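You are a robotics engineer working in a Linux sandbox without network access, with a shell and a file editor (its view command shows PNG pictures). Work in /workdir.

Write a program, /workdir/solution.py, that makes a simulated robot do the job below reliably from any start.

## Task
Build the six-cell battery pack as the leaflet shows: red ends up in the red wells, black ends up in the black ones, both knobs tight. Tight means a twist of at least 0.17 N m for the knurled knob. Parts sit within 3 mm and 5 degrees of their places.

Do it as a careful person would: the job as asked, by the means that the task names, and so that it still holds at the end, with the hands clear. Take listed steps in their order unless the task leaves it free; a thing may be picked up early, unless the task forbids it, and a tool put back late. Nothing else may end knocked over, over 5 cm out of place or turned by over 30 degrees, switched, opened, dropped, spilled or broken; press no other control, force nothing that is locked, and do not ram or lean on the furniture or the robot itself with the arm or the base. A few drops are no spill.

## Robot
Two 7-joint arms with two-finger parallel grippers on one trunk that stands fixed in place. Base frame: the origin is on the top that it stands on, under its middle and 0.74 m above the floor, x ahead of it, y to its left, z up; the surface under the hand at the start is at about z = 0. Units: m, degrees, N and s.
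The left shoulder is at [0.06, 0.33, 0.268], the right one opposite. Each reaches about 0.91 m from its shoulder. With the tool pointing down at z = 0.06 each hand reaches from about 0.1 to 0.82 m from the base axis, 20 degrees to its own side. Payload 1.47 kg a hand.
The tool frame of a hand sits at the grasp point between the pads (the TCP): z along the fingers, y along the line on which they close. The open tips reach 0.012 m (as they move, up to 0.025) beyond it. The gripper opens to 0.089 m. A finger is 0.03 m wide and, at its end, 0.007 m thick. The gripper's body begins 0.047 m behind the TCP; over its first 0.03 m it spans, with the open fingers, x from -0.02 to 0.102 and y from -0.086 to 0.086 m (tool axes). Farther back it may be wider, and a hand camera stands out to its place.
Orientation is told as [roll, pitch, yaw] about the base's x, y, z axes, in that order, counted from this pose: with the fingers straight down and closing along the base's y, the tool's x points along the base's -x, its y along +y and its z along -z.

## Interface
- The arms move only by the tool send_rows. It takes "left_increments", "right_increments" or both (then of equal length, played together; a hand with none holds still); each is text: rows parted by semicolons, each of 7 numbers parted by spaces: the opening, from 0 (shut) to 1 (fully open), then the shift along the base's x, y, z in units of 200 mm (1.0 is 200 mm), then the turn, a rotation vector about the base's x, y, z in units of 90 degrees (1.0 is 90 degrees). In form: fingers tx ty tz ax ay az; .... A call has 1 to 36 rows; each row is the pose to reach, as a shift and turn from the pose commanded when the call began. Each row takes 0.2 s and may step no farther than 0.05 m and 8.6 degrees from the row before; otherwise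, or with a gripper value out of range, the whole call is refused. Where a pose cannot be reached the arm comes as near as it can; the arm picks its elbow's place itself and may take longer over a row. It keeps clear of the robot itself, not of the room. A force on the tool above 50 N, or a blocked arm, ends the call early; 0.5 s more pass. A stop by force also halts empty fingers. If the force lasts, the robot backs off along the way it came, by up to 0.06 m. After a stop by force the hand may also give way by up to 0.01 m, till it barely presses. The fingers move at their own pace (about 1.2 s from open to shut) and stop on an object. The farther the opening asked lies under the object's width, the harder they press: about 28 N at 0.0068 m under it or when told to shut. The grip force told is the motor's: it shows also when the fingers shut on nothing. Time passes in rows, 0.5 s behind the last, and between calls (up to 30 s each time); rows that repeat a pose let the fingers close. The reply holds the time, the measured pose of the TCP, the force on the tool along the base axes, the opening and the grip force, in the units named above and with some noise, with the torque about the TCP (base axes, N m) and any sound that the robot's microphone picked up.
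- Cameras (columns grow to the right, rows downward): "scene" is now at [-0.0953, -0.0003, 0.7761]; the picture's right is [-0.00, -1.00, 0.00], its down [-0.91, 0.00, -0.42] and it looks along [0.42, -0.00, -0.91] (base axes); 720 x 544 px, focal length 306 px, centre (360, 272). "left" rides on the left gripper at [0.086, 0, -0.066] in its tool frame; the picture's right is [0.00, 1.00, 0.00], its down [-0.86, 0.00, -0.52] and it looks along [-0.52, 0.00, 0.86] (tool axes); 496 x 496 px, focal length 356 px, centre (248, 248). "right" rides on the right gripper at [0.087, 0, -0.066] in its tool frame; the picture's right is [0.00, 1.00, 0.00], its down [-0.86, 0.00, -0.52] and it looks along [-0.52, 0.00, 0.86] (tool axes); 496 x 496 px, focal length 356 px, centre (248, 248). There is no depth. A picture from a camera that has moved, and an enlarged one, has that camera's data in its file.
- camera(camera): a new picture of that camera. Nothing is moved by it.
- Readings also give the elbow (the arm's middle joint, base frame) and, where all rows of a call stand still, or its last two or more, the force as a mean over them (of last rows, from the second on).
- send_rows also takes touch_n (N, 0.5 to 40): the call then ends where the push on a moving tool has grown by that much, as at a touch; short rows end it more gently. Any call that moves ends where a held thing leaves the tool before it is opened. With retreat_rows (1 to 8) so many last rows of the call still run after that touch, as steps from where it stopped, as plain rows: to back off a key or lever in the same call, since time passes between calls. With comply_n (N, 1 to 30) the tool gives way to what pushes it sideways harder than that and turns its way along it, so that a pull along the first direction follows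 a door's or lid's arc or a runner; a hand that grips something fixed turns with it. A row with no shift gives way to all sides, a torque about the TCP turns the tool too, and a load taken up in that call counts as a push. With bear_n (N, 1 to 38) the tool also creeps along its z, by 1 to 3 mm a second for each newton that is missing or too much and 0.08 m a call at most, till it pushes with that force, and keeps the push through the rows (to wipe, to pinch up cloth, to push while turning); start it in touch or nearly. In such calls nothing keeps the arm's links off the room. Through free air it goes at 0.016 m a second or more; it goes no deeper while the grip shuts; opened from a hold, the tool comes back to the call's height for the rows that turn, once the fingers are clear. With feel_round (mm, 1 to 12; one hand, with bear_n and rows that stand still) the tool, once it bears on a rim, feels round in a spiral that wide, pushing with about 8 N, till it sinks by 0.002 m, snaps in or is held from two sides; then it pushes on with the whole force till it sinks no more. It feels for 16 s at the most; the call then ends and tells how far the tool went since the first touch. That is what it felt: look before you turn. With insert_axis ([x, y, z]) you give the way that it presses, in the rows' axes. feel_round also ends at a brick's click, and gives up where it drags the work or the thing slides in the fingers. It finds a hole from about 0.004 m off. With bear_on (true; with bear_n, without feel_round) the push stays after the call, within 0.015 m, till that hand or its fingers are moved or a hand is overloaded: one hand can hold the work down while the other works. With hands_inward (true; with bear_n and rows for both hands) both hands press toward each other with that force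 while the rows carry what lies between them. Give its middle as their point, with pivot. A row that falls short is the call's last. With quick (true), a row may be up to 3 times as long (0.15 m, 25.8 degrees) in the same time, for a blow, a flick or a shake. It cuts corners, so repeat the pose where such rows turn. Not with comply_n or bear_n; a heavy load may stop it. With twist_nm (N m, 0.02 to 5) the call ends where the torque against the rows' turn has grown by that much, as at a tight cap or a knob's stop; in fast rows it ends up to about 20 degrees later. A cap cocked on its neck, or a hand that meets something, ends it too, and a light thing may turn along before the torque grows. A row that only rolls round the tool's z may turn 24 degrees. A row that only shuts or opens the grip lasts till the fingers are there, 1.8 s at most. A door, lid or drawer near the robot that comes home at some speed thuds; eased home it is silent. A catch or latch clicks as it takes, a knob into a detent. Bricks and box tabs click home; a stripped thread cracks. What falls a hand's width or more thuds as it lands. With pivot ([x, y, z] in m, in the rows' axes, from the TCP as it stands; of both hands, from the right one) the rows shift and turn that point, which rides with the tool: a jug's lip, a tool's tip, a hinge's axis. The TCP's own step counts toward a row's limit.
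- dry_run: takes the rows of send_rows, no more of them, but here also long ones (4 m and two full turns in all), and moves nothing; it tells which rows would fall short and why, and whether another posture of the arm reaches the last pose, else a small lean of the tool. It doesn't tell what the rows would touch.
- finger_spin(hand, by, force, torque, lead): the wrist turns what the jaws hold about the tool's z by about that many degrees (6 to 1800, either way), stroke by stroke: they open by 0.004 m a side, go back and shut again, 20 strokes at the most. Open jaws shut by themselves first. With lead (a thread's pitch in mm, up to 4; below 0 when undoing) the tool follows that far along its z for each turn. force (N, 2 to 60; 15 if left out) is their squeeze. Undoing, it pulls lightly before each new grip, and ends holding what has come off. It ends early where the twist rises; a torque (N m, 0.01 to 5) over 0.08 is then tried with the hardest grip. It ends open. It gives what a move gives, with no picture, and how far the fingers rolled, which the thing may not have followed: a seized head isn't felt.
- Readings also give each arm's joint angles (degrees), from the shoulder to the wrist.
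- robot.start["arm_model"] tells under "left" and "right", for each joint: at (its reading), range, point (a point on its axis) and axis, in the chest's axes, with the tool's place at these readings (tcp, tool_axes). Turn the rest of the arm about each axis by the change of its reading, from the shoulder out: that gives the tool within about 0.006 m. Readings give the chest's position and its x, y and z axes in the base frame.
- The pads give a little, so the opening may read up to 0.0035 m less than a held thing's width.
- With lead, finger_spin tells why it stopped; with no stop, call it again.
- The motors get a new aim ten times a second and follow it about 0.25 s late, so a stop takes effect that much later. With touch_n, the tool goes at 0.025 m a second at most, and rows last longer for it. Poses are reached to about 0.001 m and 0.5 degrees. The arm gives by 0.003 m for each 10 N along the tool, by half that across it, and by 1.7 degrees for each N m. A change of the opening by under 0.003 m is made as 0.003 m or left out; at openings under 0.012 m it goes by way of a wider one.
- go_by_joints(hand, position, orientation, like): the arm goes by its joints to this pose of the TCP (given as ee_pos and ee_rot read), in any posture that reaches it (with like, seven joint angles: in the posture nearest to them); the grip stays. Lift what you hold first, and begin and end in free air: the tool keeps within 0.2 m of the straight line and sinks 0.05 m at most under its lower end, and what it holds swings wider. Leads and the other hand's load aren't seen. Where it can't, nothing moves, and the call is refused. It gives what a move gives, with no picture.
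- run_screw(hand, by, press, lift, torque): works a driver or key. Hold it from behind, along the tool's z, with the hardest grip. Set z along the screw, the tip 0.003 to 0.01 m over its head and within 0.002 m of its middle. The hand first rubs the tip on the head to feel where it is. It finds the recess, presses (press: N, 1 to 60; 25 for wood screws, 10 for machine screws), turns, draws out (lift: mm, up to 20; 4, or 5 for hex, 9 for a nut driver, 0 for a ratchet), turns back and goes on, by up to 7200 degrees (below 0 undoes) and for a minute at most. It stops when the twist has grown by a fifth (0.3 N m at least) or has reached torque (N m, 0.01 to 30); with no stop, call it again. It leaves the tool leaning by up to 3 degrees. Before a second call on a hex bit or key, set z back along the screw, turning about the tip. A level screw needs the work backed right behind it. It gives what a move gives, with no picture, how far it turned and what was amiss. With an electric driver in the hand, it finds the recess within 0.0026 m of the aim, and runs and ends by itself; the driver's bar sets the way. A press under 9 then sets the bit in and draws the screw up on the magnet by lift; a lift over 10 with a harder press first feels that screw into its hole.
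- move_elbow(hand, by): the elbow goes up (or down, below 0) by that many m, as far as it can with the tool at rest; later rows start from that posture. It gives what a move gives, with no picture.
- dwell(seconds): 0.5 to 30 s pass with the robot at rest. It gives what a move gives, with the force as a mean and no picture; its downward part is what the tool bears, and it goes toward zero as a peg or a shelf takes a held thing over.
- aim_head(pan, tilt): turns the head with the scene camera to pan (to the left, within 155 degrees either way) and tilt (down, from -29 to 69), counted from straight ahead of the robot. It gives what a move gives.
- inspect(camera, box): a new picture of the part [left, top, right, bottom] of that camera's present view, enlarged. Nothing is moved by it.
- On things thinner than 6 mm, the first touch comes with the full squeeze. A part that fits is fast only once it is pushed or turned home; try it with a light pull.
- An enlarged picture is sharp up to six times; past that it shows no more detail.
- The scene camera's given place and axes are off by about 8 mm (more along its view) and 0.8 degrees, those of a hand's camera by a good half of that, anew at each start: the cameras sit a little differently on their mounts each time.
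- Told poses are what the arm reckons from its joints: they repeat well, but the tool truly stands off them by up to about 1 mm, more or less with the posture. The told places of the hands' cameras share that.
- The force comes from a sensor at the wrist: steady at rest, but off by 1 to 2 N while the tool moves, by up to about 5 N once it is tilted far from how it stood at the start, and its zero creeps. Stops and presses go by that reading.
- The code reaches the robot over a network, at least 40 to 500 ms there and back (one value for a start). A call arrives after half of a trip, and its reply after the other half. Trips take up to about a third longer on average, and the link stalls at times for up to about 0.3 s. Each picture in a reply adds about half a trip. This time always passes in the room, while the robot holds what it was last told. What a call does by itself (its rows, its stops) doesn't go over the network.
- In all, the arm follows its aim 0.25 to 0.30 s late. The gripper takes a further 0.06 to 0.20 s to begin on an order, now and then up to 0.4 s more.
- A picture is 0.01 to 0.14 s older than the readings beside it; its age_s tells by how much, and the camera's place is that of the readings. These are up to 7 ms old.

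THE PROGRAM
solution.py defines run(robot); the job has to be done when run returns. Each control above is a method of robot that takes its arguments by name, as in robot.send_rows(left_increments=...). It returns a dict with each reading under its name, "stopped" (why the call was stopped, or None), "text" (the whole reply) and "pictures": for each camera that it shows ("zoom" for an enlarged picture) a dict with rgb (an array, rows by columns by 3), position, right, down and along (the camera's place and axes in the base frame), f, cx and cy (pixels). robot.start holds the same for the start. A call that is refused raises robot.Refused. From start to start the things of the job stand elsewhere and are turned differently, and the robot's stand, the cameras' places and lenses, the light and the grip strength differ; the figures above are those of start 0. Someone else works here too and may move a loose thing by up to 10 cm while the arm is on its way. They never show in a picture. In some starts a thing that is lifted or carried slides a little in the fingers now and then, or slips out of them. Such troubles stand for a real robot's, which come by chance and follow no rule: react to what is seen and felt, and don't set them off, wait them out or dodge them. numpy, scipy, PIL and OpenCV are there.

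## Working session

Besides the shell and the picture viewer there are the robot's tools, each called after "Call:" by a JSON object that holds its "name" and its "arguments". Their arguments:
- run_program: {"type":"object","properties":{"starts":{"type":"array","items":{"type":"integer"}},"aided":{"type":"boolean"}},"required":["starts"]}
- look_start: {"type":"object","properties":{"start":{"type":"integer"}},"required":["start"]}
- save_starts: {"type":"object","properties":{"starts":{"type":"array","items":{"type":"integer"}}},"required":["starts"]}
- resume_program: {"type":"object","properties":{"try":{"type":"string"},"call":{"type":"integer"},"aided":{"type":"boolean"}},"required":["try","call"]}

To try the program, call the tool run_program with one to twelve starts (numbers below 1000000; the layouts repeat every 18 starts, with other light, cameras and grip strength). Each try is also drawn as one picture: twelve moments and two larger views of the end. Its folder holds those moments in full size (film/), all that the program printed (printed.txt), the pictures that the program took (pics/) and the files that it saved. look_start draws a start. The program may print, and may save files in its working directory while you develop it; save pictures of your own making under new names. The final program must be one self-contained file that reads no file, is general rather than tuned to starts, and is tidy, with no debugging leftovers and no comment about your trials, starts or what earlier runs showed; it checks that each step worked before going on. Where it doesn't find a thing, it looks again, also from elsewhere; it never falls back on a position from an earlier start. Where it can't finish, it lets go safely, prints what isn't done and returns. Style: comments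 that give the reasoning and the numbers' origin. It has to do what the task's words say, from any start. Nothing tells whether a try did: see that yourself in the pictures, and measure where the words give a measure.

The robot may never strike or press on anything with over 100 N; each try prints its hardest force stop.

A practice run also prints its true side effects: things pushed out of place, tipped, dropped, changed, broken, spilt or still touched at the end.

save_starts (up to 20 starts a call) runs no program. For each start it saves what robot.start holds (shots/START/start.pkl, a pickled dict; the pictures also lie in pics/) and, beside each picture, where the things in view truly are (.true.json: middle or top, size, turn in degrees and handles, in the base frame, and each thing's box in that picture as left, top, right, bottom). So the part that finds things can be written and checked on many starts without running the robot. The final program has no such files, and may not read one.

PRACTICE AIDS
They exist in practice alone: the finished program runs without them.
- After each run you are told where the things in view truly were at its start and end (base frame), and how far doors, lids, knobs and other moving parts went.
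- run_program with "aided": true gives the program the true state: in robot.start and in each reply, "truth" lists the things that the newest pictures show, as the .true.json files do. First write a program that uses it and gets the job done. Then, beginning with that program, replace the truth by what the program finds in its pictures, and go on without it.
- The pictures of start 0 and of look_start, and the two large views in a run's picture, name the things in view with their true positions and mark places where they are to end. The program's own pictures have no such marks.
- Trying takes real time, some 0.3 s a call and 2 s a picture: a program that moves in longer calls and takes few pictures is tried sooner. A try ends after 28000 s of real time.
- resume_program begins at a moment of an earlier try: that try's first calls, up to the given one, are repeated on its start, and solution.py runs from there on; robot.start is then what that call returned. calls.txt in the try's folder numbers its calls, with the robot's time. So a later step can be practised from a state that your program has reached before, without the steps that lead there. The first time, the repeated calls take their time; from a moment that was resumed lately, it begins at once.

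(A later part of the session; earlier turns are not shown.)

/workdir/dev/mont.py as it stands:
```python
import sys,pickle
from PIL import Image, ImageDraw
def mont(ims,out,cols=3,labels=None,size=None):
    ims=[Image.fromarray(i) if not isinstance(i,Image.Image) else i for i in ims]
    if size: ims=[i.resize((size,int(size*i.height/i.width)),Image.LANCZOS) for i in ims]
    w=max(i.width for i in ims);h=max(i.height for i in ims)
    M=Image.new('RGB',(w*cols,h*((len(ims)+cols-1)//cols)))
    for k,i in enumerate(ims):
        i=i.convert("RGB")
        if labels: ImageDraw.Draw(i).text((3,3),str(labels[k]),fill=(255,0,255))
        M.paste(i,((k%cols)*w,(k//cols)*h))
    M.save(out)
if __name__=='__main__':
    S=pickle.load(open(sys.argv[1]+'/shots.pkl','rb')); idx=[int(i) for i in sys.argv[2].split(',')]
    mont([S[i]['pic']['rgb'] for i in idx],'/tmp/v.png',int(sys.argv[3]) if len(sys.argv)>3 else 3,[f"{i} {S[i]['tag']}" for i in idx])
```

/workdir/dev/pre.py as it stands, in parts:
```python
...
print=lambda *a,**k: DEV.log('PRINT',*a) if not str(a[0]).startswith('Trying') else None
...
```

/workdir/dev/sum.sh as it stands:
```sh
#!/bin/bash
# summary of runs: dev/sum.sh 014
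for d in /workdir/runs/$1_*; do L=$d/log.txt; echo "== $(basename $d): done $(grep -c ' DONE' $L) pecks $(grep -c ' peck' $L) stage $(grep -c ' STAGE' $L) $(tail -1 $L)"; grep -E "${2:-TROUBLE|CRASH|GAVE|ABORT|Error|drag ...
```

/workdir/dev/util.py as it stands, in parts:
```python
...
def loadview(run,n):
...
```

Call:
{"name": "run_program", "arguments": {"starts": [25,43,61,39,57,27,45,81,64,65,66,67], "aided": true}}

```text
start 25: the program ran to its end; ended at 1674 s after 627 calls; force stops 0; side effects: none; picture: runs/021_start25/film.png
truly, at the start (base frame, m): round cell middle [0.256, 0.181, 0.047], turned 35.0 degrees; round cell middle [0.189, 0.315, 0.01], turned 0.0 degrees; round cell middle [0.285, 0.115, 0.047], turned 10.0 degrees; round cell middle [0.355, 0.21, 0.047], turned 60.0 degrees; round cell middle [0.355, 0.15, 0.047], turned 110.0 degrees; round cell middle [0.377, -0.01, 0.047], turned 138.0 degrees; cell grid middle [0.38, -0.182, 0.019], turned -85.0 degrees; contact bridge middle [0.165, -0.16, 0.011], turned -6.0 degrees; contact bridge middle [0.239, -0.297, 0.018], turned -39.0 degrees; contact bridge middle [0.393, -0.304, 0.018], turned -19.0 degrees; pack cover middle [0.25, -0.18, 0.025], turned -90.0 degrees; knurled knob middle [0.14, 0.232, 0.007], turned -110.0 degrees; knurled knob middle [0.247, 0.102, 0.019], turned 6.0 degrees; pack leaflet middle [0.553, 0.005, 0.133], turned -93.0 degrees; cell carrier middle [0.27, -0.024, 0.063], turned -90.0 degrees; pack kit board middle [0.3, -0.03, 0.017], turned -90.0 degrees
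truly, at the end (base frame, m): round cell middle [0.257, -0.055, 0.051], turned -158.0 degrees; round cell middle [0.282, -0.055, 0.051], turned 38.0 degrees; round cell middle [0.257, -0.03, 0.051], turned 155.0 degrees; round cell middle [0.257, -0.005, 0.051], turned 166.0 degrees; cell grid middle [0.27, -0.03, 0.083], turned -89.0 degrees; pack cover middle [0.27, -0.03, 0.104], turned -90.0 degrees; knurled knob middle [0.27, -0.078, 0.115], turned -48.0 degrees; knurled knob middle [0.27, 0.018, 0.115], turned -175.0 degrees; ball bearing middle [0.245, -0.66, 0.023], turned -90.0 degrees; brass spacer middle [0.34, -0.66, 0.024], turned -90.0 degrees; motor jig middle [0.28, -0.8, 0.043], turned -90.0 degrees; blue plug middle [0.362, 0.648, 0.008], turned 180.0 degrees; stator parts board middle [0.3, -0.61, 0.017], turned -90.0 degrees; wound stator middle [0.331, -0.581, 0.025], turned -55.0 degrees; ball bearing middle [0.245, -0.555, 0.023], turned -90.0 degrees; blue lead middle [0.362, 0.89, 0.003]

start 43: the program ran to its end; ended at 1691 s after 625 calls; force stops 0; side effects: none; picture: runs/021_start43/film.png
truly, at the start (base frame, m): round cell middle [0.256, 0.181, 0.047], turned 35.0 degrees; round cell middle [0.189, 0.315, 0.01], turned 0.0 degrees; round cell middle [0.285, 0.115, 0.047], turned 10.0 degrees; round cell middle [0.355, 0.21, 0.047], turned 60.0 degrees; round cell middle [0.355, 0.15, 0.047], turned 110.0 degrees; round cell middle [0.377, -0.01, 0.047], turned 138.0 degrees; cell grid middle [0.38, -0.182, 0.019], turned -85.0 degrees; contact bridge middle [0.165, -0.16, 0.011], turned -6.0 degrees; contact bridge middle [0.239, -0.297, 0.018], turned -39.0 degrees; contact bridge middle [0.393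, -0.304, 0.018], turned -19.0 degrees; pack cover middle [0.25, -0.18, 0.025], turned -90.0 degrees; knurled knob middle [0.14, 0.232, 0.007], turned -110.0 degrees; knurled knob middle [0.247, 0.102, 0.019], turned 6.0 degrees; cell carrier middle [0.27, -0.024, 0.063], turned -90.0 degrees; pack kit board middle [0.3, -0.03, 0.017], turned -90.0 degrees; pack leaflet middle [0.553, 0.005, 0.133], turned -93.0 degrees
truly, at the end (base frame, m): round cell middle [0.283, -0.03, 0.051], turned 155.0 degrees; round cell middle [0.282, -0.055, 0.051], turned 81.0 degrees; round cell middle [0.283, -0.006, 0.051], turned 91.0 degrees; round cell middle [0.258, -0.03, 0.051], turned 148.0 degrees; round cell middle [0.258, -0.005, 0.051], turned 168.0 degrees; cell grid middle [0.27, -0.03, 0.083], turned -90.0 degrees; contact bridge middle [0.269, -0.055, 0.092], turned -91.0 degrees; pack cover middle [0.269, -0.03, 0.104], turned -90.0 degrees; knurled knob middle [0.27, -0.078, 0.116], turned 102.0 degrees; knurled knob middle [0.27, 0.018, 0.115], turned 68.0 degrees; ball bearing middle [0.245, -0.66, 0.023], turned -90.0 degrees; brass spacer middle [0.34, -0.66, 0.024], turned -90.0 degrees; motor jig middle [0.28, -0.8, 0.043], turned -90.0 degrees; blue plug middle [0.362, 0.648, 0.008], turned 180.0 degrees; stator parts board middle [0.3, -0.61, 0.017], turned -90.0 degrees; wound stator middle [0.331, -0.581, 0.025], turned -55.0 degrees

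start 61: the program ran to its end; ended at 1687 s after 624 calls; force stops 0; side effects: none; picture: runs/021_start61/film.png
truly, at the start (base frame, m): round cell middle [0.256, 0.181, 0.047], turned 35.0 degrees; round cell middle [0.189, 0.315, 0.01], turned 0.0 degrees; round cell middle [0.285, 0.115, 0.047], turned 10.0 degrees; round cell middle [0.355, 0.21, 0.047], turned 60.0 degrees; round cell middle [0.355, 0.15, 0.047], turned 110.0 degrees; round cell middle [0.377, -0.01, 0.047], turned 138.0 degrees; cell grid middle [0.38, -0.182, 0.019], turned -85.0 degrees; contact bridge middle [0.165, -0.16, 0.011], turned -6.0 degrees; contact bridge middle [0.239, -0.297, 0.018], turned -39.0 degrees; contact bridge middle [0.393, -0.304, 0.018], turned -19.0 degrees; pack cover middle [0.25, -0.18, 0.025], turned -90.0 degrees; knurled knob middle [0.14, 0.232, 0.007], turned -110.0 degrees; knurled knob middle [0.247, 0.102, 0.019], turned 6.0 degrees; pack leaflet middle [0.553, 0.006, 0.133], turned -93.0 degrees; cell carrier middle [0.27, -0.023, 0.063], turned -90.0 degrees; pack kit board middle [0.3, -0.03, 0.017], turned -90.0 degrees
truly, at the end (base frame, m): round cell middle [0.257, -0.005, 0.051], turned 34.0 degrees; round cell middle [0.258, -0.055, 0.051], turned 92.0 degrees; round cell middle [0.282, -0.054, 0.051], turned 89.0 degrees; round cell middle [0.257, -0.029, 0.051], turned 143.0 degrees; cell grid middle [0.27, -0.029, 0.083], turned -89.0 degrees; pack cover middle [0.27, -0.03, 0.104], turned -90.0 degrees; knurled knob middle [0.27, -0.078, 0.115], turned -133.0 degrees; knurled knob middle [0.269, 0.018, 0.115], turned 116.0 degrees; ball bearing middle [0.245, -0.66, 0.023], turned -90.0 degrees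; brass spacer middle [0.34, -0.66, 0.024], turned -90.0 degrees; motor jig middle [0.28, -0.8, 0.043], turned -90.0 degrees; blue plug middle [0.362, 0.648, 0.008], turned -180.0 degrees; stator parts board middle [0.3, -0.61, 0.017], turned -90.0 degrees; wound stator middle [0.331, -0.581, 0.025], turned -55.0 degrees; ball bearing middle [0.245, -0.555, 0.023], turned -90.0 degrees; red lead middle [0.242, 0.9, 0.003]

start 39: the program ran to its end; ended at 1684 s after 643 calls; force stops 0; side effects: none; picture: runs/021_start39/film.png
truly, at the start (base frame, m): round cell middle [0.399, 0.311, 0.047], turned -8.0 degrees; round cell middle [0.137, 0.232, 0.01], turned -94.0 degrees; round cell middle [0.285, 0.165, 0.047], turned 10.0 degrees; round cell middle [0.355, 0.26, 0.047], turned 60.0 degrees; round cell middle [0.355, 0.2, 0.047], turned 110.0 degrees; round cell middle [0.356, -0.035, 0.047], turned 13.0 degrees; cell grid middle [0.355, -0.13, 0.019], turned -90.0 degrees; contact bridge middle [0.19, -0.219, 0.018], turned -123.0 degrees; contact bridge middle [0.166, -0.114, 0.006], turned 1.0 degrees; contact bridge middle [0.179, -0.026, 0.016], turned 82.0 degrees; pack cover middle [0.25, -0.13, 0.025], turned -90.0 degrees; knurled knob middle [0.29, 0.119, 0.019], turned -122.0 degrees; knurled knob middle [0.212, 0.023, 0.019], turned 149.0 degrees; pack leaflet middle [0.538, 0.064, 0.133], turned -91.0 degrees; cell carrier middle [0.27, 0.027, 0.063], turned -90.0 degrees; pack kit board middle [0.3, 0.02, 0.017], turned -90.0 degrees
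truly, at the end (base frame, m): round cell middle [0.257, 0.045, 0.051], turned -66.0 degrees; round cell middle [0.257, -0.005, 0.051], turned 108.0 degrees; round cell middle [0.281, 0.045, 0.051], turned 11.0 degrees; round cell middle [0.282, -0.005, 0.051], turned 58.0 degrees; round cell middle [0.257, 0.02, 0.051], turned 111.0 degrees; cell grid middle [0.27, 0.02, 0.083], turned -90.0 degrees; pack cover middle [0.269, 0.019, 0.104], turned -90.0 degrees; knurled knob middle [0.269, 0.068, 0.115], turned -21.0 degrees; knurled knob middle [0.27, -0.028, 0.115], turned -57.0 degrees; motor jig middle [0.28, -0.75, 0.043], turned -90.0 degrees; ball bearing middle [0.245, -0.61, 0.023], turned -90.0 degrees; blue plug middle [0.362, 0.698, 0.008], turned 180.0 degrees; brass spacer middle [0.34, -0.61, 0.024], turned -90.0 degrees; axle collar middle [0.245, -0.895, 0.022], turned -90.0 degrees; stator parts board middle [0.3, -0.56, 0.017], turned -90.0 degrees; green plug middle [0.202, 0.889, 0.006], turned 180.0 degrees

start 57: the program ran to its end; ended at 1913 s after 676 calls; force stops 0; side effects: none; picture: runs/021_start57/film.png
truly, at the start (base frame, m): round cell middle [0.399, 0.311, 0.047], turned -8.0 degrees; round cell middle [0.137, 0.233, 0.01], turned -94.0 degrees; round cell middle [0.285, 0.165, 0.047], turned 10.0 degrees; round cell middle [0.355, 0.26, 0.047], turned 60.0 degrees; round cell middle [0.355, 0.2, 0.047], turned 110.0 degrees; round cell middle [0.356, -0.035, 0.047], turned 13.0 degrees; cell grid middle [0.355, -0.13, 0.019], turned -90.0 degrees; contact bridge middle [0.19, -0.219, 0.018], turned -123.0 degrees; contact bridge middle [0.166, -0.114, 0.006], turned 1.0 degrees; contact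 bridge middle [0.179, -0.026, 0.016], turned 82.0 degrees; pack cover middle [0.25, -0.13, 0.025], turned -90.0 degrees; knurled knob middle [0.29, 0.119, 0.019], turned -122.0 degrees; knurled knob middle [0.212, 0.023, 0.019], turned 149.0 degrees; pack leaflet middle [0.538, 0.064, 0.133], turned -91.0 degrees; cell carrier middle [0.27, 0.027, 0.063], turned -90.0 degrees; pack kit board middle [0.3, 0.02, 0.017], turned -90.0 degrees
truly, at the end (base frame, m): round cell middle [0.257, 0.045, 0.051], turned -52.0 degrees; round cell middle [0.257, -0.005, 0.051], turned 133.0 degrees; round cell middle [0.282, 0.045, 0.051], turned 27.0 degrees; round cell middle [0.257, 0.02, 0.051], turned 45.0 degrees; round cell middle [0.282, -0.005, 0.051], turned 104.0 degrees; cell grid middle [0.269, 0.02, 0.083], turned -90.0 degrees; pack cover middle [0.27, 0.019, 0.104], turned -90.0 degrees; knurled knob middle [0.269, 0.068, 0.115], turned 21.0 degrees; knurled knob middle [0.27, -0.028, 0.115], turned -51.0 degrees; motor jig middle [0.28, -0.75, 0.043], turned -90.0 degrees; ball bearing middle [0.245, -0.61, 0.023], turned -90.0 degrees; blue plug middle [0.362, 0.698, 0.008], turned -180.0 degrees; brass spacer middle [0.34, -0.61, 0.024], turned -90.0 degrees; axle collar middle [0.245, -0.895, 0.022], turned -90.0 degrees; stator parts board middle [0.3, -0.56, 0.017], turned -90.0 degrees; wound stator middle [0.331, -0.531, 0.025], turned -55.0 degrees

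start 27: the program ran to its end; ended at 1482 s after 567 calls; force stops 0; side effects: none; picture: runs/021_start27/film.png
truly, at the start (base frame, m): round cell middle [0.448, 0.292, 0.047], turned 144.0 degrees; round cell middle [0.255, 0.096, 0.047], turned 55.0 degrees; round cell middle [0.335, 0.165, 0.047], turned 10.0 degrees; round cell middle [0.405, 0.26, 0.047], turned 60.0 degrees; round cell middle [0.405, 0.2, 0.047], turned 110.0 degrees; round cell middle [0.446, 0.02, 0.047], turned 40.0 degrees; cell grid middle [0.405, -0.13, 0.019], turned -90.0 degrees; contact bridge middle [0.278, -0.295, 0.016], turned -5.0 degrees; contact bridge middle [0.328, -0.237, 0.018], turned -31.0 degrees; contact bridge middle [0.451, -0.304, 0.011], turned 75.0 degrees; pack cover middle [0.3, -0.13, 0.025], turned -90.0 degrees; knurled knob middle [0.347, 0.125, 0.019], turned 162.0 degrees; knurled knob middle [0.222, -0.043, 0.013], turned -159.0 degrees; pack leaflet middle [0.598, 0.013, 0.133], turned -91.0 degrees; cell carrier middle [0.32, 0.027, 0.063], turned -90.0 degrees; pack kit board middle [0.35, 0.02, 0.017], turned -90.0 degrees
truly, at the end (base frame, m): round cell middle [0.332, 0.021, 0.051], turned 147.0 degrees; round cell middle [0.307, 0.045, 0.051], turned -97.0 degrees; round cell middle [0.332, -0.005, 0.051], turned -148.0 degrees; round cell middle [0.307, 0.02, 0.051], turned -61.0 degrees; round cell middle [0.332, 0.045, 0.051], turned -34.0 degrees; round cell middle [0.307, -0.005, 0.051], turned 19.0 degrees; cell grid middle [0.32, 0.02, 0.083], turned -90.0 degrees; contact bridge middle [0.32, -0.005, 0.092], turned 91.0 degrees; pack cover middle [0.319, 0.02, 0.104], turned -90.0 degrees; knurled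 knob middle [0.319, 0.068, 0.115], turned 150.0 degrees; knurled knob middle [0.32, -0.028, 0.116], turned 158.0 degrees; motor jig middle [0.33, -0.75, 0.043], turned -90.0 degrees; ball bearing middle [0.295, -0.61, 0.023], turned -90.0 degrees; brass spacer middle [0.39, -0.61, 0.024], turned -90.0 degrees; blue plug middle [0.412, 0.698, 0.008], turned -180.0 degrees; stator parts board middle [0.35, -0.56, 0.017], turned -90.0 degrees

start 45: the program ran to its end; ended at 1259 s after 498 calls; force stops 0; side effects: dp bridge0 is still touched; picture: runs/021_start45/film.png
truly, at the start (base frame, m): round cell middle [0.448, 0.292, 0.047], turned 144.0 degrees; round cell middle [0.255, 0.096, 0.047], turned 55.0 degrees; round cell middle [0.335, 0.165, 0.047], turned 10.0 degrees; round cell middle [0.405, 0.26, 0.047], turned 60.0 degrees; round cell middle [0.405, 0.2, 0.047], turned 110.0 degrees; round cell middle [0.446, 0.02, 0.047], turned 40.0 degrees; cell grid middle [0.405, -0.13, 0.019], turned -90.0 degrees; contact bridge middle [0.278, -0.296, 0.016], turned -5.0 degrees; contact bridge middle [0.328, -0.237, 0.018], turned -31.0 degrees; contact bridge middle [0.451, -0.304, 0.011], turned 75.0 degrees; pack cover middle [0.3, -0.13, 0.025], turned -90.0 degrees; knurled knob middle [0.347, 0.125, 0.019], turned 162.0 degrees; knurled knob middle [0.222, -0.043, 0.013], turned -159.0 degrees; pack leaflet middle [0.598, 0.012, 0.133], turned -91.0 degrees; cell carrier middle [0.32, 0.027, 0.063], turned -90.0 degrees; pack kit board middle [0.35, 0.02, 0.017], turned -90.0 degrees
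truly, at the end (base frame, m): round cell middle [0.332, 0.021, 0.051], turned 146.0 degrees; round cell middle [0.333, -0.004, 0.051], turned -126.0 degrees; round cell middle [0.332, 0.046, 0.051], turned -77.0 degrees; round cell middle [0.308, 0.021, 0.051], turned 2.0 degrees; round cell middle [0.308, -0.004, 0.051], turned 49.0 degrees; cell grid middle [0.32, 0.021, 0.083], turned -90.0 degrees; contact bridge middle [0.286, -0.348, 0.121], turned -2.0 degrees; pack cover middle [0.3, -0.13, 0.025], turned -90.0 degrees; knurled knob middle [0.347, 0.125, 0.019], turned 162.0 degrees; knurled knob middle [0.222, -0.043, 0.013], turned -158.0 degrees; ball bearing middle [0.295, -0.505, 0.023], turned -90.0 degrees; wound stator middle [0.381, -0.531, 0.025], turned -55.0 degrees; stator parts board middle [0.35, -0.56, 0.017], turned -90.0 degrees; ball bearing middle [0.295, -0.61, 0.023], turned -90.0 degrees; motor jig middle [0.33, -0.75, 0.043], turned -90.0 degrees; brass spacer middle [0.39, -0.61, 0.024], turned -90.0 degrees

start 81: the program ran to its end; ended at 1573 s after 587 calls; force stops 0; side effects: dp nut1 is still touched; picture: runs/021_start81/film.png
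truly, at the start (base frame, m): round cell middle [0.448, 0.292, 0.047], turned 144.0 degrees; round cell middle [0.255, 0.096, 0.047], turned 55.0 degrees; round cell middle [0.335, 0.165, 0.047], turned 10.0 degrees; round cell middle [0.405, 0.26, 0.047], turned 60.0 degrees; round cell middle [0.405, 0.2, 0.047], turned 110.0 degrees; round cell middle [0.446, 0.02, 0.047], turned 40.0 degrees; cell grid middle [0.405, -0.13, 0.019], turned -90.0 degrees; contact bridge middle [0.278, -0.295, 0.016], turned -5.0 degrees; contact bridge middle [0.328, -0.237, 0.018], turned -31.0 degrees; contact bridge middle [0.451, -0.304, 0.011], turned 75.0 degrees; pack cover middle [0.3, -0.13, 0.025], turned -90.0 degrees; knurled knob middle [0.347, 0.125, 0.019], turned 162.0 degrees; knurled knob middle [0.222, -0.043, 0.013], turned -159.0 degrees; pack leaflet middle [0.598, 0.013, 0.133], turned -91.0 degrees; cell carrier middle [0.32, 0.027, 0.063], turned -90.0 degrees; pack kit board middle [0.35, 0.02, 0.017], turned -90.0 degrees
truly, at the end (base frame, m): round cell middle [0.307, 0.046, 0.051], turned 87.0 degrees; round cell middle [0.332, 0.021, 0.051], turned 148.0 degrees; round cell middle [0.307, 0.02, 0.051], turned 59.0 degrees; round cell middle [0.333, 0.045, 0.051], turned 54.0 degrees; round cell middle [0.332, -0.005, 0.051], turned 110.0 degrees; round cell middle [0.307, -0.004, 0.051], turned 21.0 degrees; cell grid middle [0.32, 0.02, 0.083], turned -90.0 degrees; pack cover middle [0.32, 0.02, 0.104], turned -90.0 degrees; knurled knob middle [0.32, 0.068, 0.115], turned -85.0 degrees; knurled knob middle [0.392, -0.139, 0.121], turned 53.0 degrees; cell carrier middle [0.32, 0.027, 0.063], turned -90.0 degrees; pack kit board middle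 [0.35, 0.02, 0.017], turned -90.0 degrees; pack leaflet middle [0.598, 0.013, 0.133], turned -91.0 degrees; blue plug middle [0.412, 0.698, 0.008], turned -180.0 degrees; blue lead middle [0.412, 0.94, 0.003]; ball bearing middle [0.295, -0.505, 0.023], turned -90.0 degrees

start 64: the program ran to its end; ended at 1913 s after 669 calls; force stops 0; side effects: none; picture: runs/021_start64/film.png
truly, at the start (base frame, m): round cell middle [0.24, 0.316, 0.047], turned -133.0 degrees; round cell middle [0.269, 0.121, 0.047], turned 42.0 degrees; round cell middle [0.335, 0.165, 0.047], turned 10.0 degrees; round cell middle [0.405, 0.26, 0.047], turned 60.0 degrees; round cell middle [0.405, 0.2, 0.047], turned 110.0 degrees; round cell middle [0.38, 0.006, 0.047], turned -116.0 degrees; cell grid middle [0.405, -0.13, 0.019], turned -90.0 degrees; contact bridge middle [0.256, -0.017, 0.018], turned -47.0 degrees; contact bridge middle [0.212, -0.212, 0.011], turned 177.0 degrees; contact bridge middle [0.356, -0.253, 0.018], turned 81.0 degrees; pack cover middle [0.3, -0.13, 0.025], turned -90.0 degrees; knurled knob middle [0.222, 0.229, 0.014], turned -142.0 degrees; knurled knob middle [0.427, 0.313, 0.019], turned 76.0 degrees; cell carrier middle [0.32, 0.027, 0.063], turned -90.0 degrees; pack kit board middle [0.35, 0.02, 0.017], turned -90.0 degrees; pack leaflet middle [0.598, 0.029, 0.133], turned -89.0 degrees
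truly, at the end (base frame, m): round cell middle [0.308, -0.004, 0.051], turned 138.0 degrees; round cell middle [0.308, 0.045, 0.051], turned -149.0 degrees; round cell middle [0.307, 0.021, 0.051], turned -134.0 degrees; round cell middle [0.333, -0.004, 0.051], turned -107.0 degrees; round cell middle [0.332, 0.046, 0.051], turned -25.0 degrees; round cell middle [0.332, 0.02, 0.051], turned -144.0 degrees; cell grid middle [0.32, 0.02, 0.083], turned -90.0 degrees; contact bridge middle [0.32, -0.004, 0.092], turned 91.0 degrees; contact bridge middle [0.32, 0.021, 0.092], turned -89.0 degrees; pack cover middle [0.32, 0.02, 0.104], turned -90.0 degrees; knurled knob middle [0.32, 0.069, 0.115], turned -158.0 degrees; knurled knob middle [0.32, -0.027, 0.115], turned 156.0 degrees; motor jig middle [0.33, -0.75, 0.043], turned -90.0 degrees; ball bearing middle [0.295, -0.61, 0.023], turned -90.0 degrees; brass spacer middle [0.39, -0.61, 0.024], turned -90.0 degrees; blue plug middle [0.412, 0.698, 0.008], turned -180.0 degrees

start 65: the program ran to its end; ended at 291 s after 127 calls; force stops 0; side effects: dp cell4 is still touched; picture: runs/021_start65/film.png
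truly, at the start (base frame, m): round cell middle [0.206, 0.372, 0.011], turned 38.0 degrees; round cell middle [0.242, 0.032, 0.047], turned 111.0 degrees; round cell middle [0.335, 0.165, 0.047], turned 10.0 degrees; round cell middle [0.405, 0.26, 0.047], turned 60.0 degrees; round cell middle [0.405, 0.2, 0.047], turned 110.0 degrees; round cell middle [0.421, 0.036, 0.047], turned 79.0 degrees; cell grid middle [0.42, -0.157, 0.019], turned 93.0 degrees; contact bridge middle [0.225, -0.14, 0.016], turned -113.0 degrees; contact bridge middle [0.33, -0.229, 0.018], turned 16.0 degrees; contact bridge middle [0.378, -0.282, 0.018], turned 4.0 degrees; pack cover middle [0.3, -0.13, 0.025], turned -90.0 degrees; knurled knob middle [0.316, 0.116, 0.019], turned -103.0 degrees; knurled knob middle [0.222, 0.242, 0.013], turned 111.0 degrees; cell carrier middle [0.32, 0.027, 0.063], turned -90.0 degrees; pack kit board middle [0.35, 0.02, 0.017], turned -90.0 degrees; pack leaflet middle [0.608, 0.009, 0.133], turned -88.0 degrees
truly, at the end (base frame, m): round cell middle [0.206, 0.372, 0.011], turned 38.0 degrees; round cell middle [0.308, 0.046, 0.051], turned 95.0 degrees; round cell middle [0.335, 0.165, 0.047], turned 10.0 degrees; round cell middle [0.405, 0.26, 0.047], turned 60.0 degrees; round cell middle [0.28, 0.3, 0.047], turned -154.0 degrees; round cell middle [0.333, 0.02, 0.051], turned 66.0 degrees; cell grid middle [0.42, -0.157, 0.019], turned 93.0 degrees; contact bridge middle [0.225, -0.14, 0.016], turned -112.0 degrees; contact bridge middle [0.33, -0.229, 0.018], turned 16.0 degrees; contact bridge middle [0.378, -0.282, 0.018], turned 4.0 degrees; pack cover middle [0.3, -0.13, 0.025], turned -90.0 degrees; knurled knob middle [0.316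, 0.116, 0.019], turned -103.0 degrees; knurled knob middle [0.222, 0.242, 0.013], turned 111.0 degrees; cell carrier middle [0.32, 0.027, 0.063], turned -90.0 degrees; motor jig middle [0.33, -0.75, 0.043], turned -90.0 degrees; pack kit board middle [0.35, 0.02, 0.017], turned -90.0 degrees

start 66: the program ran to its end; ended at 1432 s after 543 calls; force stops 0; side effects: none; picture: runs/021_start66/film.png
truly, at the start (base frame, m): round cell middle [0.241, 0.025, 0.047], turned -103.0 degrees; round cell middle [0.194, 0.107, 0.01], turned -93.0 degrees; round cell middle [0.335, 0.115, 0.047], turned 10.0 degrees; round cell middle [0.405, 0.21, 0.047], turned 60.0 degrees; round cell middle [0.405, 0.15, 0.047], turned 110.0 degrees; round cell middle [0.439, -0.204, 0.047], turned 27.0 degrees; cell grid middle [0.414, -0.017, 0.019], turned 96.0 degrees; contact bridge middle [0.265, -0.355, 0.011], turned 96.0 degrees; contact bridge middle [0.385, -0.321, 0.018], turned 118.0 degrees; contact bridge middle [0.419, -0.261, 0.018], turned -8.0 degrees; pack cover middle [0.3, -0.18, 0.025], turned -90.0 degrees; knurled knob middle [0.279, 0.091, 0.019], turned -115.0 degrees; knurled knob middle [0.265, 0.187, 0.019], turned -74.0 degrees; pack leaflet middle [0.598, 0.044, 0.133], turned -87.0 degrees; cell carrier middle [0.32, -0.023, 0.063], turned -90.0 degrees; pack kit board middle [0.35, -0.03, 0.017], turned -90.0 degrees
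truly, at the end (base frame, m): round cell middle [0.308, -0.055, 0.051], turned 61.0 degrees; round cell middle [0.333, -0.004, 0.051], turned -9.0 degrees; round cell middle [0.332, -0.054, 0.051], turned 43.0 degrees; round cell middle [0.308, -0.029, 0.051], turned 97.0 degrees; round cell middle [0.307, -0.005, 0.051], turned 13.0 degrees; cell grid middle [0.32, -0.029, 0.083], turned -90.0 degrees; pack cover middle [0.32, -0.029, 0.104], turned -91.0 degrees; knurled knob middle [0.321, 0.018, 0.115], turned 28.0 degrees; knurled knob middle [0.32, -0.078, 0.115], turned 52.0 degrees; ball bearing middle [0.295, -0.66, 0.023], turned -90.0 degrees; motor jig middle [0.33, -0.8, 0.043], turned -90.0 degrees; brass spacer middle [0.39, -0.66, 0.024], turned -90.0 degrees; stator parts board middle [0.35, -0.61, 0.017], turned -90.0 degrees; ball bearing middle [0.295, -0.555, 0.023], turned -90.0 degrees; blue plug middle [0.412, 0.648, 0.008], turned 180.0 degrees; wound stator middle [0.381, -0.581, 0.025], turned -55.0 degrees

start 67: the program ran to its end; ended at 1386 s after 487 calls; force stops 0; side effects: none; picture: runs/021_start67/film.png
truly, at the start (base frame, m): round cell middle [0.257, 0.252, 0.047], turned -49.0 degrees; round cell middle [0.241, -0.128, 0.047], turned -73.0 degrees; round cell middle [0.335, 0.115, 0.047], turned 10.0 degrees; round cell middle [0.405, 0.21, 0.047], turned 60.0 degrees; round cell middle [0.405, 0.15, 0.047], turned 110.0 degrees; round cell middle [0.369, -0.241, 0.047], turned 0.0 degrees; cell grid middle [0.412, -0.128, 0.019], turned -59.0 degrees; contact bridge middle [0.272, -0.325, 0.018], turned -58.0 degrees; contact bridge middle [0.247, 0.015, 0.018], turned 15.0 degrees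; contact bridge middle [0.437, -0.284, 0.018], turned -21.0 degrees; pack cover middle [0.3, -0.18, 0.025], turned -90.0 degrees; knurled knob middle [0.265, 0.205, 0.019], turned -90.0 degrees; knurled knob middle [0.303, 0.288, 0.013], turned 109.0 degrees; cell carrier middle [0.32, -0.023, 0.063], turned -90.0 degrees; pack kit board middle [0.35, -0.03, 0.017], turned -90.0 degrees; pack leaflet middle [0.612, -0.092, 0.133], turned -88.0 degrees
truly, at the end (base frame, m): round cell middle [0.307, -0.054, 0.051], turned 1.0 degrees; round cell middle [0.307, -0.004, 0.051], turned 10.0 degrees; round cell middle [0.332, -0.054, 0.051], turned -122.0 degrees; round cell middle [0.307, -0.029, 0.051], turned -83.0 degrees; round cell middle [0.333, -0.004, 0.051], turned -16.0 degrees; cell grid middle [0.32, -0.029, 0.083], turned 90.0 degrees; contact bridge middle [0.32, -0.054, 0.092], turned -90.0 degrees; pack cover middle [0.32, -0.029, 0.104], turned -90.0 degrees; knurled knob middle [0.32, 0.019, 0.115], turned -103.0 degrees; knurled knob middle [0.32, -0.077, 0.115], turned -17.0 degrees; ball bearing middle [0.295, -0.66, 0.023], turned -90.0 degrees; motor jig middle [0.33, -0.8, 0.043], turned -90.0 degrees; brass spacer middle [0.39, -0.66, 0.024], turned -90.0 degrees; stator parts board middle [0.35, -0.61, 0.017], turned -90.0 degrees; ball bearing middle [0.295, -0.555, 0.023], turned -90.0 degrees; wound stator middle [0.381, -0.581, 0.025], turned -55.0 degrees
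```

```bash
cd /workdir; dev/sum.sh 021 'TROUBLE|CRASH|GAVE|ABORT|Error|dragged|PRINT|rummage' 200; for s in 45 81 65; do grep -A22 CRASH runs/021_start$s/log.txt | tail -14; done
```

```text
== 021_start25: done 13 pecks 11 stage 4 1674.3 END cpu 117 real 2006
1674.3 PRINT The pack is built and both knobs are tight.
== 021_start27: done 14 pecks 11 stage 3 1481.8 END cpu 92 real 1772
 645.0 TROUBLE the right arm was stopped on its way: stopped in row 23 (right hand): the held thing left the tool; the commanded pose is now the measured one
 657.5 rummage bridge [ 417.2 -169.   128.9] ('(346.2 -164.4 19.5|y4.6 t6.3)', '0.82')
 816.5 TROUBLE the left arm was stopped on its way: stopped in row 5 (left hand): the held thing left the tool; the commanded pose is now the measured one
 835.8 rummage cover [ 299.5 -130.2  150.8] ('(298.8 -130.7 24.5|y-89.5 t0.0)', '0.90')
1481.8 PRINT The pack is built and both knobs are tight.
== 021_start39: done 13 pecks 11 stage 6 1683.8 END cpu 82 real 1970
 553.5 TROUBLE the left arm was stopped on its way: stopped in row 6 (left hand): the held thing left the tool; the commanded pose is now the measured one
 562.6 rummage cell [345.9 227.7 177.6] ('(354.1 259.7 46.9|y-15.3 t180.0)', '0.83')
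1683.8 PRINT The pack is built and both knobs are tight.
== 021_start43: done 13 pecks 11 stage 4 1690.5 END cpu 110 real 2041
1690.5 PRINT The pack is built and both knobs are tight.
== 021_start45: done 8 pecks 9 stage 1 1258.4 END cpu 225 real 1406
 321.6 TROUBLE the cell is not where it was seen
 347.1 TROUBLE the cell is not where it was seen
 415.9 TROUBLE the cell is not where it was seen
 443.9 TROUBLE the cell is not where it was seen
 491.8 rummage cell [311.4  19.7  47. ] None
 502.9 rummage cell [336.8 191.3  47.5] ('(406.2 199.6 46.8|y3.5 t180.0)', '0.84')
 591.6 rummage cell [311.4  19.7  47. ] None
 602.7 rummage cell [336.8 191.3  47.5] ('(336.0 164.9 46.5|y-1.8 t180.0)', '0.78')
 634.8 TROUBLE the left arm was stopped: stopped in row 4 (left hand): the held thing left the tool; the commanded pose is now the measured one
 664.6 rummage cell [335.9 164.4 117.9] ('(335.6 164.5 46.7|y7.5 t180.0)', '0.86')
 939.1 TROUBLE the bridge is not where it was seen
 972.0 TROUBLE the bridge is not where it was seen
1028.3 rummage bridge [361.2  78.4  28.1] None
1064.5 rummage bridge [314.8  69.3 105.2] None
1077.0 rummage bridge [401.1  19.6  38. ] None
1089.5 rummage bridge [221.1  19.8  38. ] None
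1100.8 rummage bridge [401.3 219.6  38. ] None
1113.4 rummage bridge [221.3 219.8  38. ] None
1132.3 rummage bridge [ 401.  -180.4   38. ] ('(278.6 -295.1 15.3|y-6.0 t30.4)', '0.87')
1154.7 TROUBLE the bridge has moved
1179.4 TROUBLE the bridge is not where it was seen
1218.9 rummage bridge [ 278.9 -295.5   15.2] ('(285.9 -349.6 6.0|y-2.1 t0.0)', '0.93')
1258.4 TROUBLE the left arm fell short of a pose
1258.4 ABORT
== 021_start57: done 13 pecks 11 stage 7 1912.7 END cpu 90 real 2080
 445.3 TROUBLE the left arm was stopped: stopped in row 4 (left hand): the held thing left the tool; the commanded pose is now the measured one
 484.6 rummage cell [370.8  17.2 118.4] ('(370.8 18.7 46.5|y2.8 t0.0)', '0.88')
 636.7 TROUBLE the left arm was stopped: stopped in row 4 (left hand): the held thing left the tool; the commanded pose is now the measured one
 647.5 rummage cell [355.5 198.8 117.9] ('(354.9 199.3 46.9|y3.1 t180.0)', '0.82')
1912.7 PRINT The pack is built and both knobs are tight.
== 021_start61: done 14 pecks 12 stage 4 1687.3 END cpu 105 real 1934
 290.0 TROUBLE the right arm fell short of a pose
 293.7 TROUBLE the right arm fell short of a pose
 924.9 TROUBLE the right arm was stopped on its way: stopped in row 6 (right hand): the held thing left the tool; the commanded pose is now the measured one
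 935.0 rummage cover [ 252.9 -167.2  151.5] ('(249.2 -179.5 24.8|y-89.6 t0.0)', '0.92')
1687.3 PRINT The pack is built and both knobs are tight.
== 021_start64: done 13 pecks 11 stage 5 1912.6 END cpu 74 real 2167
1107.1 TROUBLE the knob is not where it was seen
1423.0 TROUBLE the knob is not where it was seen
1444.0 TROUBLE the knob is not where it was seen
1480.2 rummage knob [407.6  70.7  18.7] None
1523.4 rummage knob [332.4  61.7 129. ] None
1564.9 rummage knob [399.8  20.3  38. ] None
1598.9 rummage knob [219.8  20.2  38. ] None
1610.6 rummage knob [399.7 220.3  38. ] ('(426.4 313.2 19.0|y-1.0 t0.0)', '1.00')
1912.6 PRINT The pack is built and both knobs are tight.
== 021_start65: done 2 pecks 2 stage 1  291.1 END cpu 19 real 335
 241.2 TROUBLE the cell does not sit in the fingers as it should
 249.3 TROUBLE the left arm was stopped on its way: stopped in row 3 (left hand): the force on the tool changed by as much as was asked; the commanded pose now lies on the row's line, as far along as 
 254.6 TROUBLE the left arm was stopped on its way: stopped in row 3 (left hand): the force on the tool changed by as much as was asked; the commanded pose now lies on the row's line, as far along as 
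 259.8 TROUBLE the left arm was stopped on its way: stopped in row 3 (left hand): the force on the tool changed by as much as was asked; the commanded pose now lies on the row's line, as far along as 
 265.0 TROUBLE the left arm was stopped on its way: stopped in row 3 (left hand): the force on the tool changed by as much as was asked; the commanded pose now lies on the row's line, as far along as 
 270.2 TROUBLE the left arm was stopped on its way: stopped in row 3 (left hand): the force on the tool changed by as much as was asked; the commanded pose now lies on the row's line, as far along as 
 275.4 TROUBLE the left arm was stopped on its way: stopped in row 3 (left hand): the force on the tool changed by as much as was asked; the commanded pose now lies on the row's line, as far along as 
 280.6 TROUBLE the left arm was stopped on its way: stopped in row 3 (left hand): the force on the tool changed by as much as was asked; the commanded pose now lies on the row's line, as far along as 
 285.9 TROUBLE the left arm was stopped on its way: stopped in row 3 (left hand): the force on the tool changed by as much as was asked; the commanded pose now lies on the row's line, as far along as 
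 291.1 TROUBLE the left arm was stopped on its way: stopped in row 3 (left hand): the force on the tool changed by as much as was asked; the commanded pose now lies on the row's line, as far along as 
 291.1 ABORT
== 021_start66: done 13 pecks 11 stage 3 1432.3 END cpu 56 real 1743
 661.1 TROUBLE the bridge has moved
1432.3 PRINT The pack is built and both knobs are tight.
== 021_start67: done 13 pecks 11 stage 1 1386.1 END cpu 48 real 1645
1386.1 PRINT The pack is built and both knobs are tight.
== 021_start81: done 12 pecks 11 stage 7 1572.5 END cpu 78 real 1747
 832.4 TROUBLE the right arm was stopped on its way: stopped in row 8 (right hand): the held thing left the tool; the commanded pose is now the measured one
 844.5 rummage bridge [ 441.  -284.4  128.5] ('(471.4 -414.6 10.5|y-4.0 t90.0)', '0.79')
1254.3 TROUBLE the right arm was stopped on its way: stopped in row 22 (right hand): the held thing left the tool; the commanded pose is now the measured one
1265.3 rummage knob [ 391.9 -154.4  129.1] ('(417.2 -173.5 24.4|y163.4 t89.0)', '0.98')
1557.9 TROUBLE the right arm fell short of a pose
1563.8 TROUBLE the right arm fell short of a pose
1565.4 TROUBLE the right arm fell short of a pose
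1566.8 TROUBLE the right arm fell short of a pose
1568.1 TROUBLE the right arm fell short of a pose
1569.5 TROUBLE the right arm fell short of a pose
1570.9 TROUBLE the right arm fell short of a pose
1572.5 TROUBLE the right arm fell short of a pose
1572.5 ABORT
```

```bash
cd /workdir; awk '$1>205 && $1<262' runs/021_start65/log.txt | cut -c1-260
```

```text
 206.6     .93 l send_rows x7  (332.9 20.6 121.6|y-58.7 t179.5) op 26.1 g 0 F [ 0.4  0.2 -0.4] M [-3.  5.  0.] q [  4  -2  44 138   2  44 -11] e0.56 
 206.6     .94 view left
 206.6 confirm d[ 0.1 -0.1  0.6] r[0.5 0.2 0.1] 0.75
 206.6 DONE the cell in well 4 (0.1 12.6 13.6|y75.1 t0.5)
 210.0     .95 l send_rows x12  (385.1 234.5 160.2|y-60.3 t179.9) op 88.8 g 0 F [ 0.4  0.2 -0.6] M [-2.  6.  0.] q [ -2 -22  19 149   8  52 -51] e0.56 
 210.0     .96 view left
 214.8     .97 l send_rows x19  (422.4 229.8 160.5|y60.4 t179.6) op 88.8 g 0 F [ 0.2  0.2 -0.6] M [-3.  2.  0.] q [-24 -16  38 142  13  52  66] e0.56 
 214.8     .98 view left
 214.8 examined cell (405.1 199.9 47.1|y0.0 t180.0) 0.85 was (405.0 200.8 46.7|y-1.9 t180.0)
 214.8 STAGE cell l c8.4 w21 gap6 at[-0.  0. 21.] lean-39/+0 yaw-75 -> (399 20 t101) lean+38/+0 yaw-104
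 228.5     .101 l send_rows x22  (408.9 187.5 123.3|y-75.3 t139.9) op 33.6 g 0 F [-1.  -0.4  0.3] M [  1. -11. -10.] q [-10  23  51 117 -37  88 -16] e0.52 
 229.6     .102 l send_rows x2 {'touch_n': 5} (408.1 186.5 122.3|y-74.8 t139.9) op 33.6 g 0 F [-1.  -0.3  0.2] M [  1. -10.  -9.] q [-10  23  51 118 -37  88 -15] e0.53 
 229.6     .103 view left
 229.6 confirm d[0.1 0.1 0.1] r[-0.   0.   0.2] 0.75
 230.9     .104 l send_rows x2  (409.5 187.3 122.5|y-74.8 t139.9) op 33.6 g 0 F [-1.  -0.5  0. ] M [  5. -11. -11.] q [-10  23  51 118 -37  88 -16] e0.53 
 231.9     .105 l send_rows x2  (408.2 187.3 122.6|y-74.8 t139.9) op 33.6 g 0 F [-1.  -0.4  0.1] M [  2. -10. -10.] q [-10  23  51 118 -37  88 -15] e0.53 
 236.8     .106 l send_rows x21 {'touch_n': 3.5} (408.5 186.6 63.4|y-74.8 t139.9) op 33.6 g 0 F [-1.  -0.4  0.1] M [  4.  -9. -10.] q [ -8  31  48 119 -43  84 -10] e0.50 
 238.7     .107 l send_rows x3  (408.5 186.7 63.4|y-74.8 t139.9) op 21.3 g 28 F [-1.  -0.3  0.2] M [  3. -10. -10.] q [ -8  31  48 119 -43  84 -10] e0.50 
 241.2     .108 l send_rows x9  (408.6 187.1 122.5|y-74.8 t140.0) op 20.7 g 28 F [-1.1 -0.2 -0.6] M [  1. -11. -11.] q [-10  23  51 118 -37  88 -15] e0.53 
 241.2     .109 view left
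 241.2 held d[ 0.1 -0.  -0. ] r[ 0.  0. -0.] 0.19 | loose d[ 2.7 -0.   2.9] r[ 0.   1.2 -0. ] 0.23
 241.2 TROUBLE the cell does not sit in the fingers as it should
 246.1     .110 l send_rows x19  (292.1 302.6 145.4|y15.1 t140.1) op 20.7 g 28 F [ 0.4 -0.8 -2.6] M [ 4. 22. -8.] q [-36  -6  33 139  10  86   7] e0.56 
 249.3     .111 l send_rows x4 {'touch_n': 5} (291.9 304.1 90.9|y15.1 t140.0) op 20.7 g 28 F [-0.3 -0.7 -1. ] M [ 5. 28. -7.] q [-35   2  33 142   8  75   9] e0.56 stopped in row 3 (left hand): TOUCH
 249.3 TROUBLE the left arm was stopped on its way: stopped in row 3 (left hand): the force on the tool changed by as much as was asked; the commanded pose now lies on the row's line, as far along as the tool got
 251.4     .112 l send_rows x6  (293.0 302.7 145.0|y15.0 t140.1) op 20.7 g 28 F [ 0.5 -0.9 -2.4] M [ 5. 22. -8.] q [-34  -6  32 139  10  86   7] e0.56 
 254.6     .113 l send_rows x4 {'touch_n': 5} (292.2 303.8 90.9|y15.1 t140.1) op 20.7 g 28 F [ 0.4 -0.5 -1. ] M [ 8. 25. -8.] q [-34   2  32 142   8  75   9] e0.56 stopped in row 3 (left hand): TOUCH
 254.6 TROUBLE the left arm was stopped on its way: stopped in row 3 (left hand): the force on the tool changed by as much as was asked; the commanded pose now lies on the row's line, as far along as the tool got
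 256.6     .114 l send_rows x6  (291.9 303.8 144.6|y15.1 t140.1) op 20.7 g 28 F [ 0.3 -0.9 -2.4] M [ 4. 24. -8.] q [-34  -6  31 139  10  86   7] e0.56 
 259.8     .115 l send_rows x4 {'touch_n': 5} (292.6 304.3 91.1|y15.1 t140.0) op 20.7 g 28 F [-0.2 -0.7 -1. ] M [ 6. 26. -8.] q [-33   2  31 142   8  75   9] e0.56 stopped in row 3 (left hand): TOUCH
 259.8 TROUBLE the left arm was stopped on its way: stopped in row 3 (left hand): the force on the tool changed by as much as was asked; the commanded pose now lies on the row's line, as far along as the tool got
 261.8     .116 l send_rows x6  (293.3 302.9 145.0|y15.0 t140.1) op 20.7 g 28 F [ 0.4 -0.8 -2.8] M [ 4. 24. -8.] q [-32  -6  30 139  10  86   7] e0.56 
```

```bash
cd /workdir; awk '$1>1500' runs/021_start81/log.txt | cut -c1-420 | head -48
```

```text
1501.0     .558 l send_rows x26  (279.4 730.2 300.0|y44.9 t179.7) op 36.4 g 0 F [0.  0.6 0.2] M [-10.  -1.   2.] q [-31  -5 -29 110  -2  75 -14] e0.56 
1502.7     .559 l go_by_joints x1 {'hand': 'left', 'position': [0.2798, 0.7297, 0.3], 'orientation': [0.3, 0.0, -135.1], 'like': [-61.386337076051745, -4.349787651925331, 0.0, 109.93806764394274, 0.3459990387586287, 74.45244826965731, -16.614860261132037]} (279.3 729.8 300.2|y44.8 t179.7) op 36.4 g 0 F [-0.2  0.4  0.4] M [-7. -3.  1.] q [-51  -5 -10 110   0  74 -16] e0.56 
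1507.7     .560 r send_rows x20  (400.3 -201.6 160.2|y60.3 t179.8) op 88.8 g 0 F [-0.7 -0.6  0.4] M [ 10. -10.  -1.] q [-11 -18  31 144  12  52 -49] e0.56 
1507.7     .561 view right
1513.0     .562 r send_rows x19  (441.3 -217.0 160.7|y-60.1 t179.7) op 88.8 g 0 F [-0.9 -0.6  0.4] M [  9. -12.   0.] q [-36 -13  51 138  13  52  66] e0.56 
1513.0     .563 view right
1513.0 hole 1.01
1513.0 examined knob (417.4 -173.1 23.9|y162.8 t90.4) 0.92 was (416.9 -174.0 24.3|y162.9 t90.4)
1521.1     .564 r send_rows x20  (280.2 -731.1 299.0|y-45.2 t179.4) op 88.8 g 0 F [-0.6 -0.8  0.3] M [13. -8.  0.] q [-54  -4  -7 110   0  74 -16] e0.56 
1521.1 STAGE knob r c10.2 w24 gap6 at[-8.  0. 21.] lean-9/+0 yaw-107 -> (399 -99 t23) lean+56/+0 yaw28
1527.2     .567 r send_rows x21  (414.3 -183.4 121.1|y-106.5 t169.7) op 37.2 g 0 F [-0.9 -0.9  0.5] M [ 12. -11.  -1.] q [-37 -18  57 148  37  42  98] e0.55 
1530.2     .568 r send_rows x3 {'touch_n': 5} (414.2 -185.0 73.3|y-107.0 t169.9) op 37.2 g 0 F [-0.7 -0.7  0.7] M [10. -9. -2.] q [-43  -6  64 150  28  29 104] e0.56 
1530.2     .569 view right
1530.2 confirm d[-0.1  0.2 -0.1] r[ 0.4 -0.1  0.2] 0.95
1532.1     .570 r send_rows x2  (414.6 -183.8 74.0|y-107.1 t169.8) op 37.2 g 0 F [-0.6 -0.6  0.7] M [ 9. -7. -2.] q [-43  -5  65 150  28  28 104] e0.56 
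1535.5     .571 r send_rows x12 {'touch_n': 3.5} (414.4 -184.0 43.0|y-107.1 t169.8) op 37.2 g 0 F [-0.8 -0.7  0.5] M [ 10. -10.  -1.] q [-42   6  61 152   8  19 118] e0.56 
1537.6     .572 r send_rows x3  (414.6 -184.0 43.1|y-107.1 t169.8) op 24.8 g 27 F [-0.7 -0.7  0.5] M [  8. -10.  -2.] q [-42   6  61 152   8  19 118] e0.56 
1539.6     .573 r send_rows x5  (414.6 -184.0 74.2|y-107.1 t169.8) op 24.8 g 27 F [-0.9 -0.5 -0.1] M [  8. -11.  -3.] q [-48  -7  70 150  30  29 102] e0.56 
1539.6     .574 view right
1539.6 held d[-0.5 -0.  -0.1] r[-0.  0.  0.] 0.94 | loose d[-0.6 -0.  -0.1] r[-0.   0.8  0. ] 0.95
1546.3     .575 r send_rows x26  (387.9 -105.9 125.0|y28.5 t123.5) op 24.8 g 26 F [-0.3 -0.9  0.3] M [4. 7. 7.] q [-27 -55  87 163 154  30 -98] e0.44 
1550.3     .576 r send_rows x4 {'touch_n': 5} (389.6 -104.8 56.4|y28.4 t123.4) op 24.8 g 27 F [-0.7 -1.   0.3] M [4. 5. 6.] q [ -39  -61  107  161  172   38 -102] e0.40 
1550.3     .577 view right
1550.3 held d[-0.  0.  0.] r[-0.  -0.1 -0. ] 1.00 | loose d[0. 0. 0.] r[-0.  -0.4 -0. ] 1.00
1552.2     .578 r send_rows x2  (388.4 -106.5 55.5|y28.4 t123.5) op 24.8 g 27 F [-0.5 -0.7  0. ] M [5. 3. 4.] q [ -39  -61  107  161  172   38 -102] e0.40 
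1553.6     .579 r send_rows x2  (388.6 -105.3 55.5|y28.4 t123.4) op 24.8 g 27 F [-0.4 -0.7  0.2] M [3. 6. 4.] q [ -39  -60  107  161  172   38 -103] e0.40 
1557.9     .580 r send_rows x22 {'touch_n': 2.5} (388.2 -105.9 43.3|y28.4 t123.5) op 24.8 g 27 F [-0.5 -0.9  0.3] M [4. 6. 6.] q [ -42  -60  110  160  175   39 -105] e0.40  right hand out of reach, approached as far as the arm can: row 17 (row 17: the arm would meet the robot's body; short by 0.003 m and 0.0 degrees)
1557.9 TROUBLE the right arm fell short of a pose
1563.8     .581 r send_rows x28  (371.2 -138.4 126.4|y125.4 t117.2) op 24.8 g 27 F [-0.3 -1.   0. ] M [ 7.  6. 11.] q [ -14  -85  111  167  151   24 -175] e0.28  right hand out of reach, approached as far as the arm can: row 23 (row 23: the arm would meet the robot's body; short by 0.003 m and 8.0 degrees)
1563.8 TROUBLE the right arm fell short of a pose
1565.4     .582 r send_rows x29  (371.2 -138.3 126.4|y125.4 t117.2) op 24.8 g 27 F [-0.4 -1.1  0. ] M [ 8.  6. 12.] q [ -14  -85  111  167  151   24 -175] e0.28  right hand out of reach, approached as far as the arm can: row 1 (row 1: the arm would meet the robot's body; short by 0.023 m and 0.0 degrees)
1565.4 TROUBLE the right arm fell short of a pose
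1566.8     .583 r send_rows x25  (371.2 -138.3 126.4|y125.4 t117.2) op 24.8 g 27 F [-0.3 -1.   0. ] M [ 7.  7. 10.] q [ -14  -85  111  167  151   24 -175] e0.28  right hand out of reach, approached as far as the arm can: row 1 (row 1: the arm would meet the robot's body; short by 0.012 m and 0.0 degrees)
1566.8 TROUBLE the right arm fell short of a pose
1568.1     .584 r send_rows x25  (371.2 -138.2 126.4|y125.4 t117.2) op 24.8 g 27 F [-0.4 -1.   0. ] M [6. 6. 9.] q [ -14  -85  111  167  151   24 -175] e0.28  right hand out of reach, approached as far as the arm can: row 1 (row 1: the arm would meet the robot's body; short by 0.012 m and 0.0 degrees)
1568.1 TROUBLE the right arm fell short of a pose
1569.5     .585 r send_rows x25  (371.2 -138.3 126.4|y125.4 t117.2) op 24.8 g 27 F [-0.3 -1.1  0.1] M [ 7.  7. 11.] q [ -14  -85  111  167  151   24 -175] e0.28  right hand out of reach, approached as far as the arm can: row 1 (row 1: the arm would meet the robot's body; short by 0.012 m and 0.0 degrees)
1569.5 TROUBLE the right arm fell short of a pose
1570.9     .586 r send_rows x25  (371.2 -138.3 126.4|y125.4 t117.2) op 24.8 g 26 F [-0.3 -1.   0. ] M [ 7.  7. 10.] q [ -14  -85  111  167  151   24 -175] e0.28  right hand out of reach, approached as far as the arm can: row 1 (row 1: the arm would meet the robot's body; short by 0.012 m and 0.0 degrees)
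1570.9 TROUBLE the right arm fell short of a pose
1572.5     .587 r send_rows x29  (371.2 -138.3 126.4|y125.4 t117.2) op 24.8 g 27 F [-0.4 -1.  -0.1] M [ 7.  5. 10.] q [ -14  -85  111  167  151   24 -175] e0.28  right hand out of reach, approached as far as the arm can: row 1 (row 1: the arm would meet the robot's body; short by 0.023 m and 0.0 degrees)
1572.5 TROUBLE the right arm fell short of a pose
1572.5 ABORT
1572.5 END cpu 78 real 1747
```

```bash
cd /workdir/dev; cat show.py; rm -f /tmp/v.png; python3 show.py 021_start65 103,109 2; python3 - <<'EOF'
from util import *
for n in (103,109):
    v=loadview('021_start65',n); print(n,v.tool[:3,3],[ (t['centre'],t['tilt']) for t in v.truth if t['name']=='round cell' and abs(t['centre'][1]-0.2)<0.03])
EOF
```

```text
from util import *
run=sys.argv[1]; ns=[int(i) for i in sys.argv[2].split(',')]
mont([loadview(run,n).rgb.astype(np.uint8) for n in ns],'/tmp/v.png',int(sys.argv[3]) if len(sys.argv)>3 else 3,ns,int(sys.argv[4]) if len(sys.argv)>4 else None)
103 [0.408 0.186 0.122] [([0.405, 0.2, 0.047], 180)]
109 [0.408 0.187 0.122] [([0.405, 0.2, 0.078], 180)]
```

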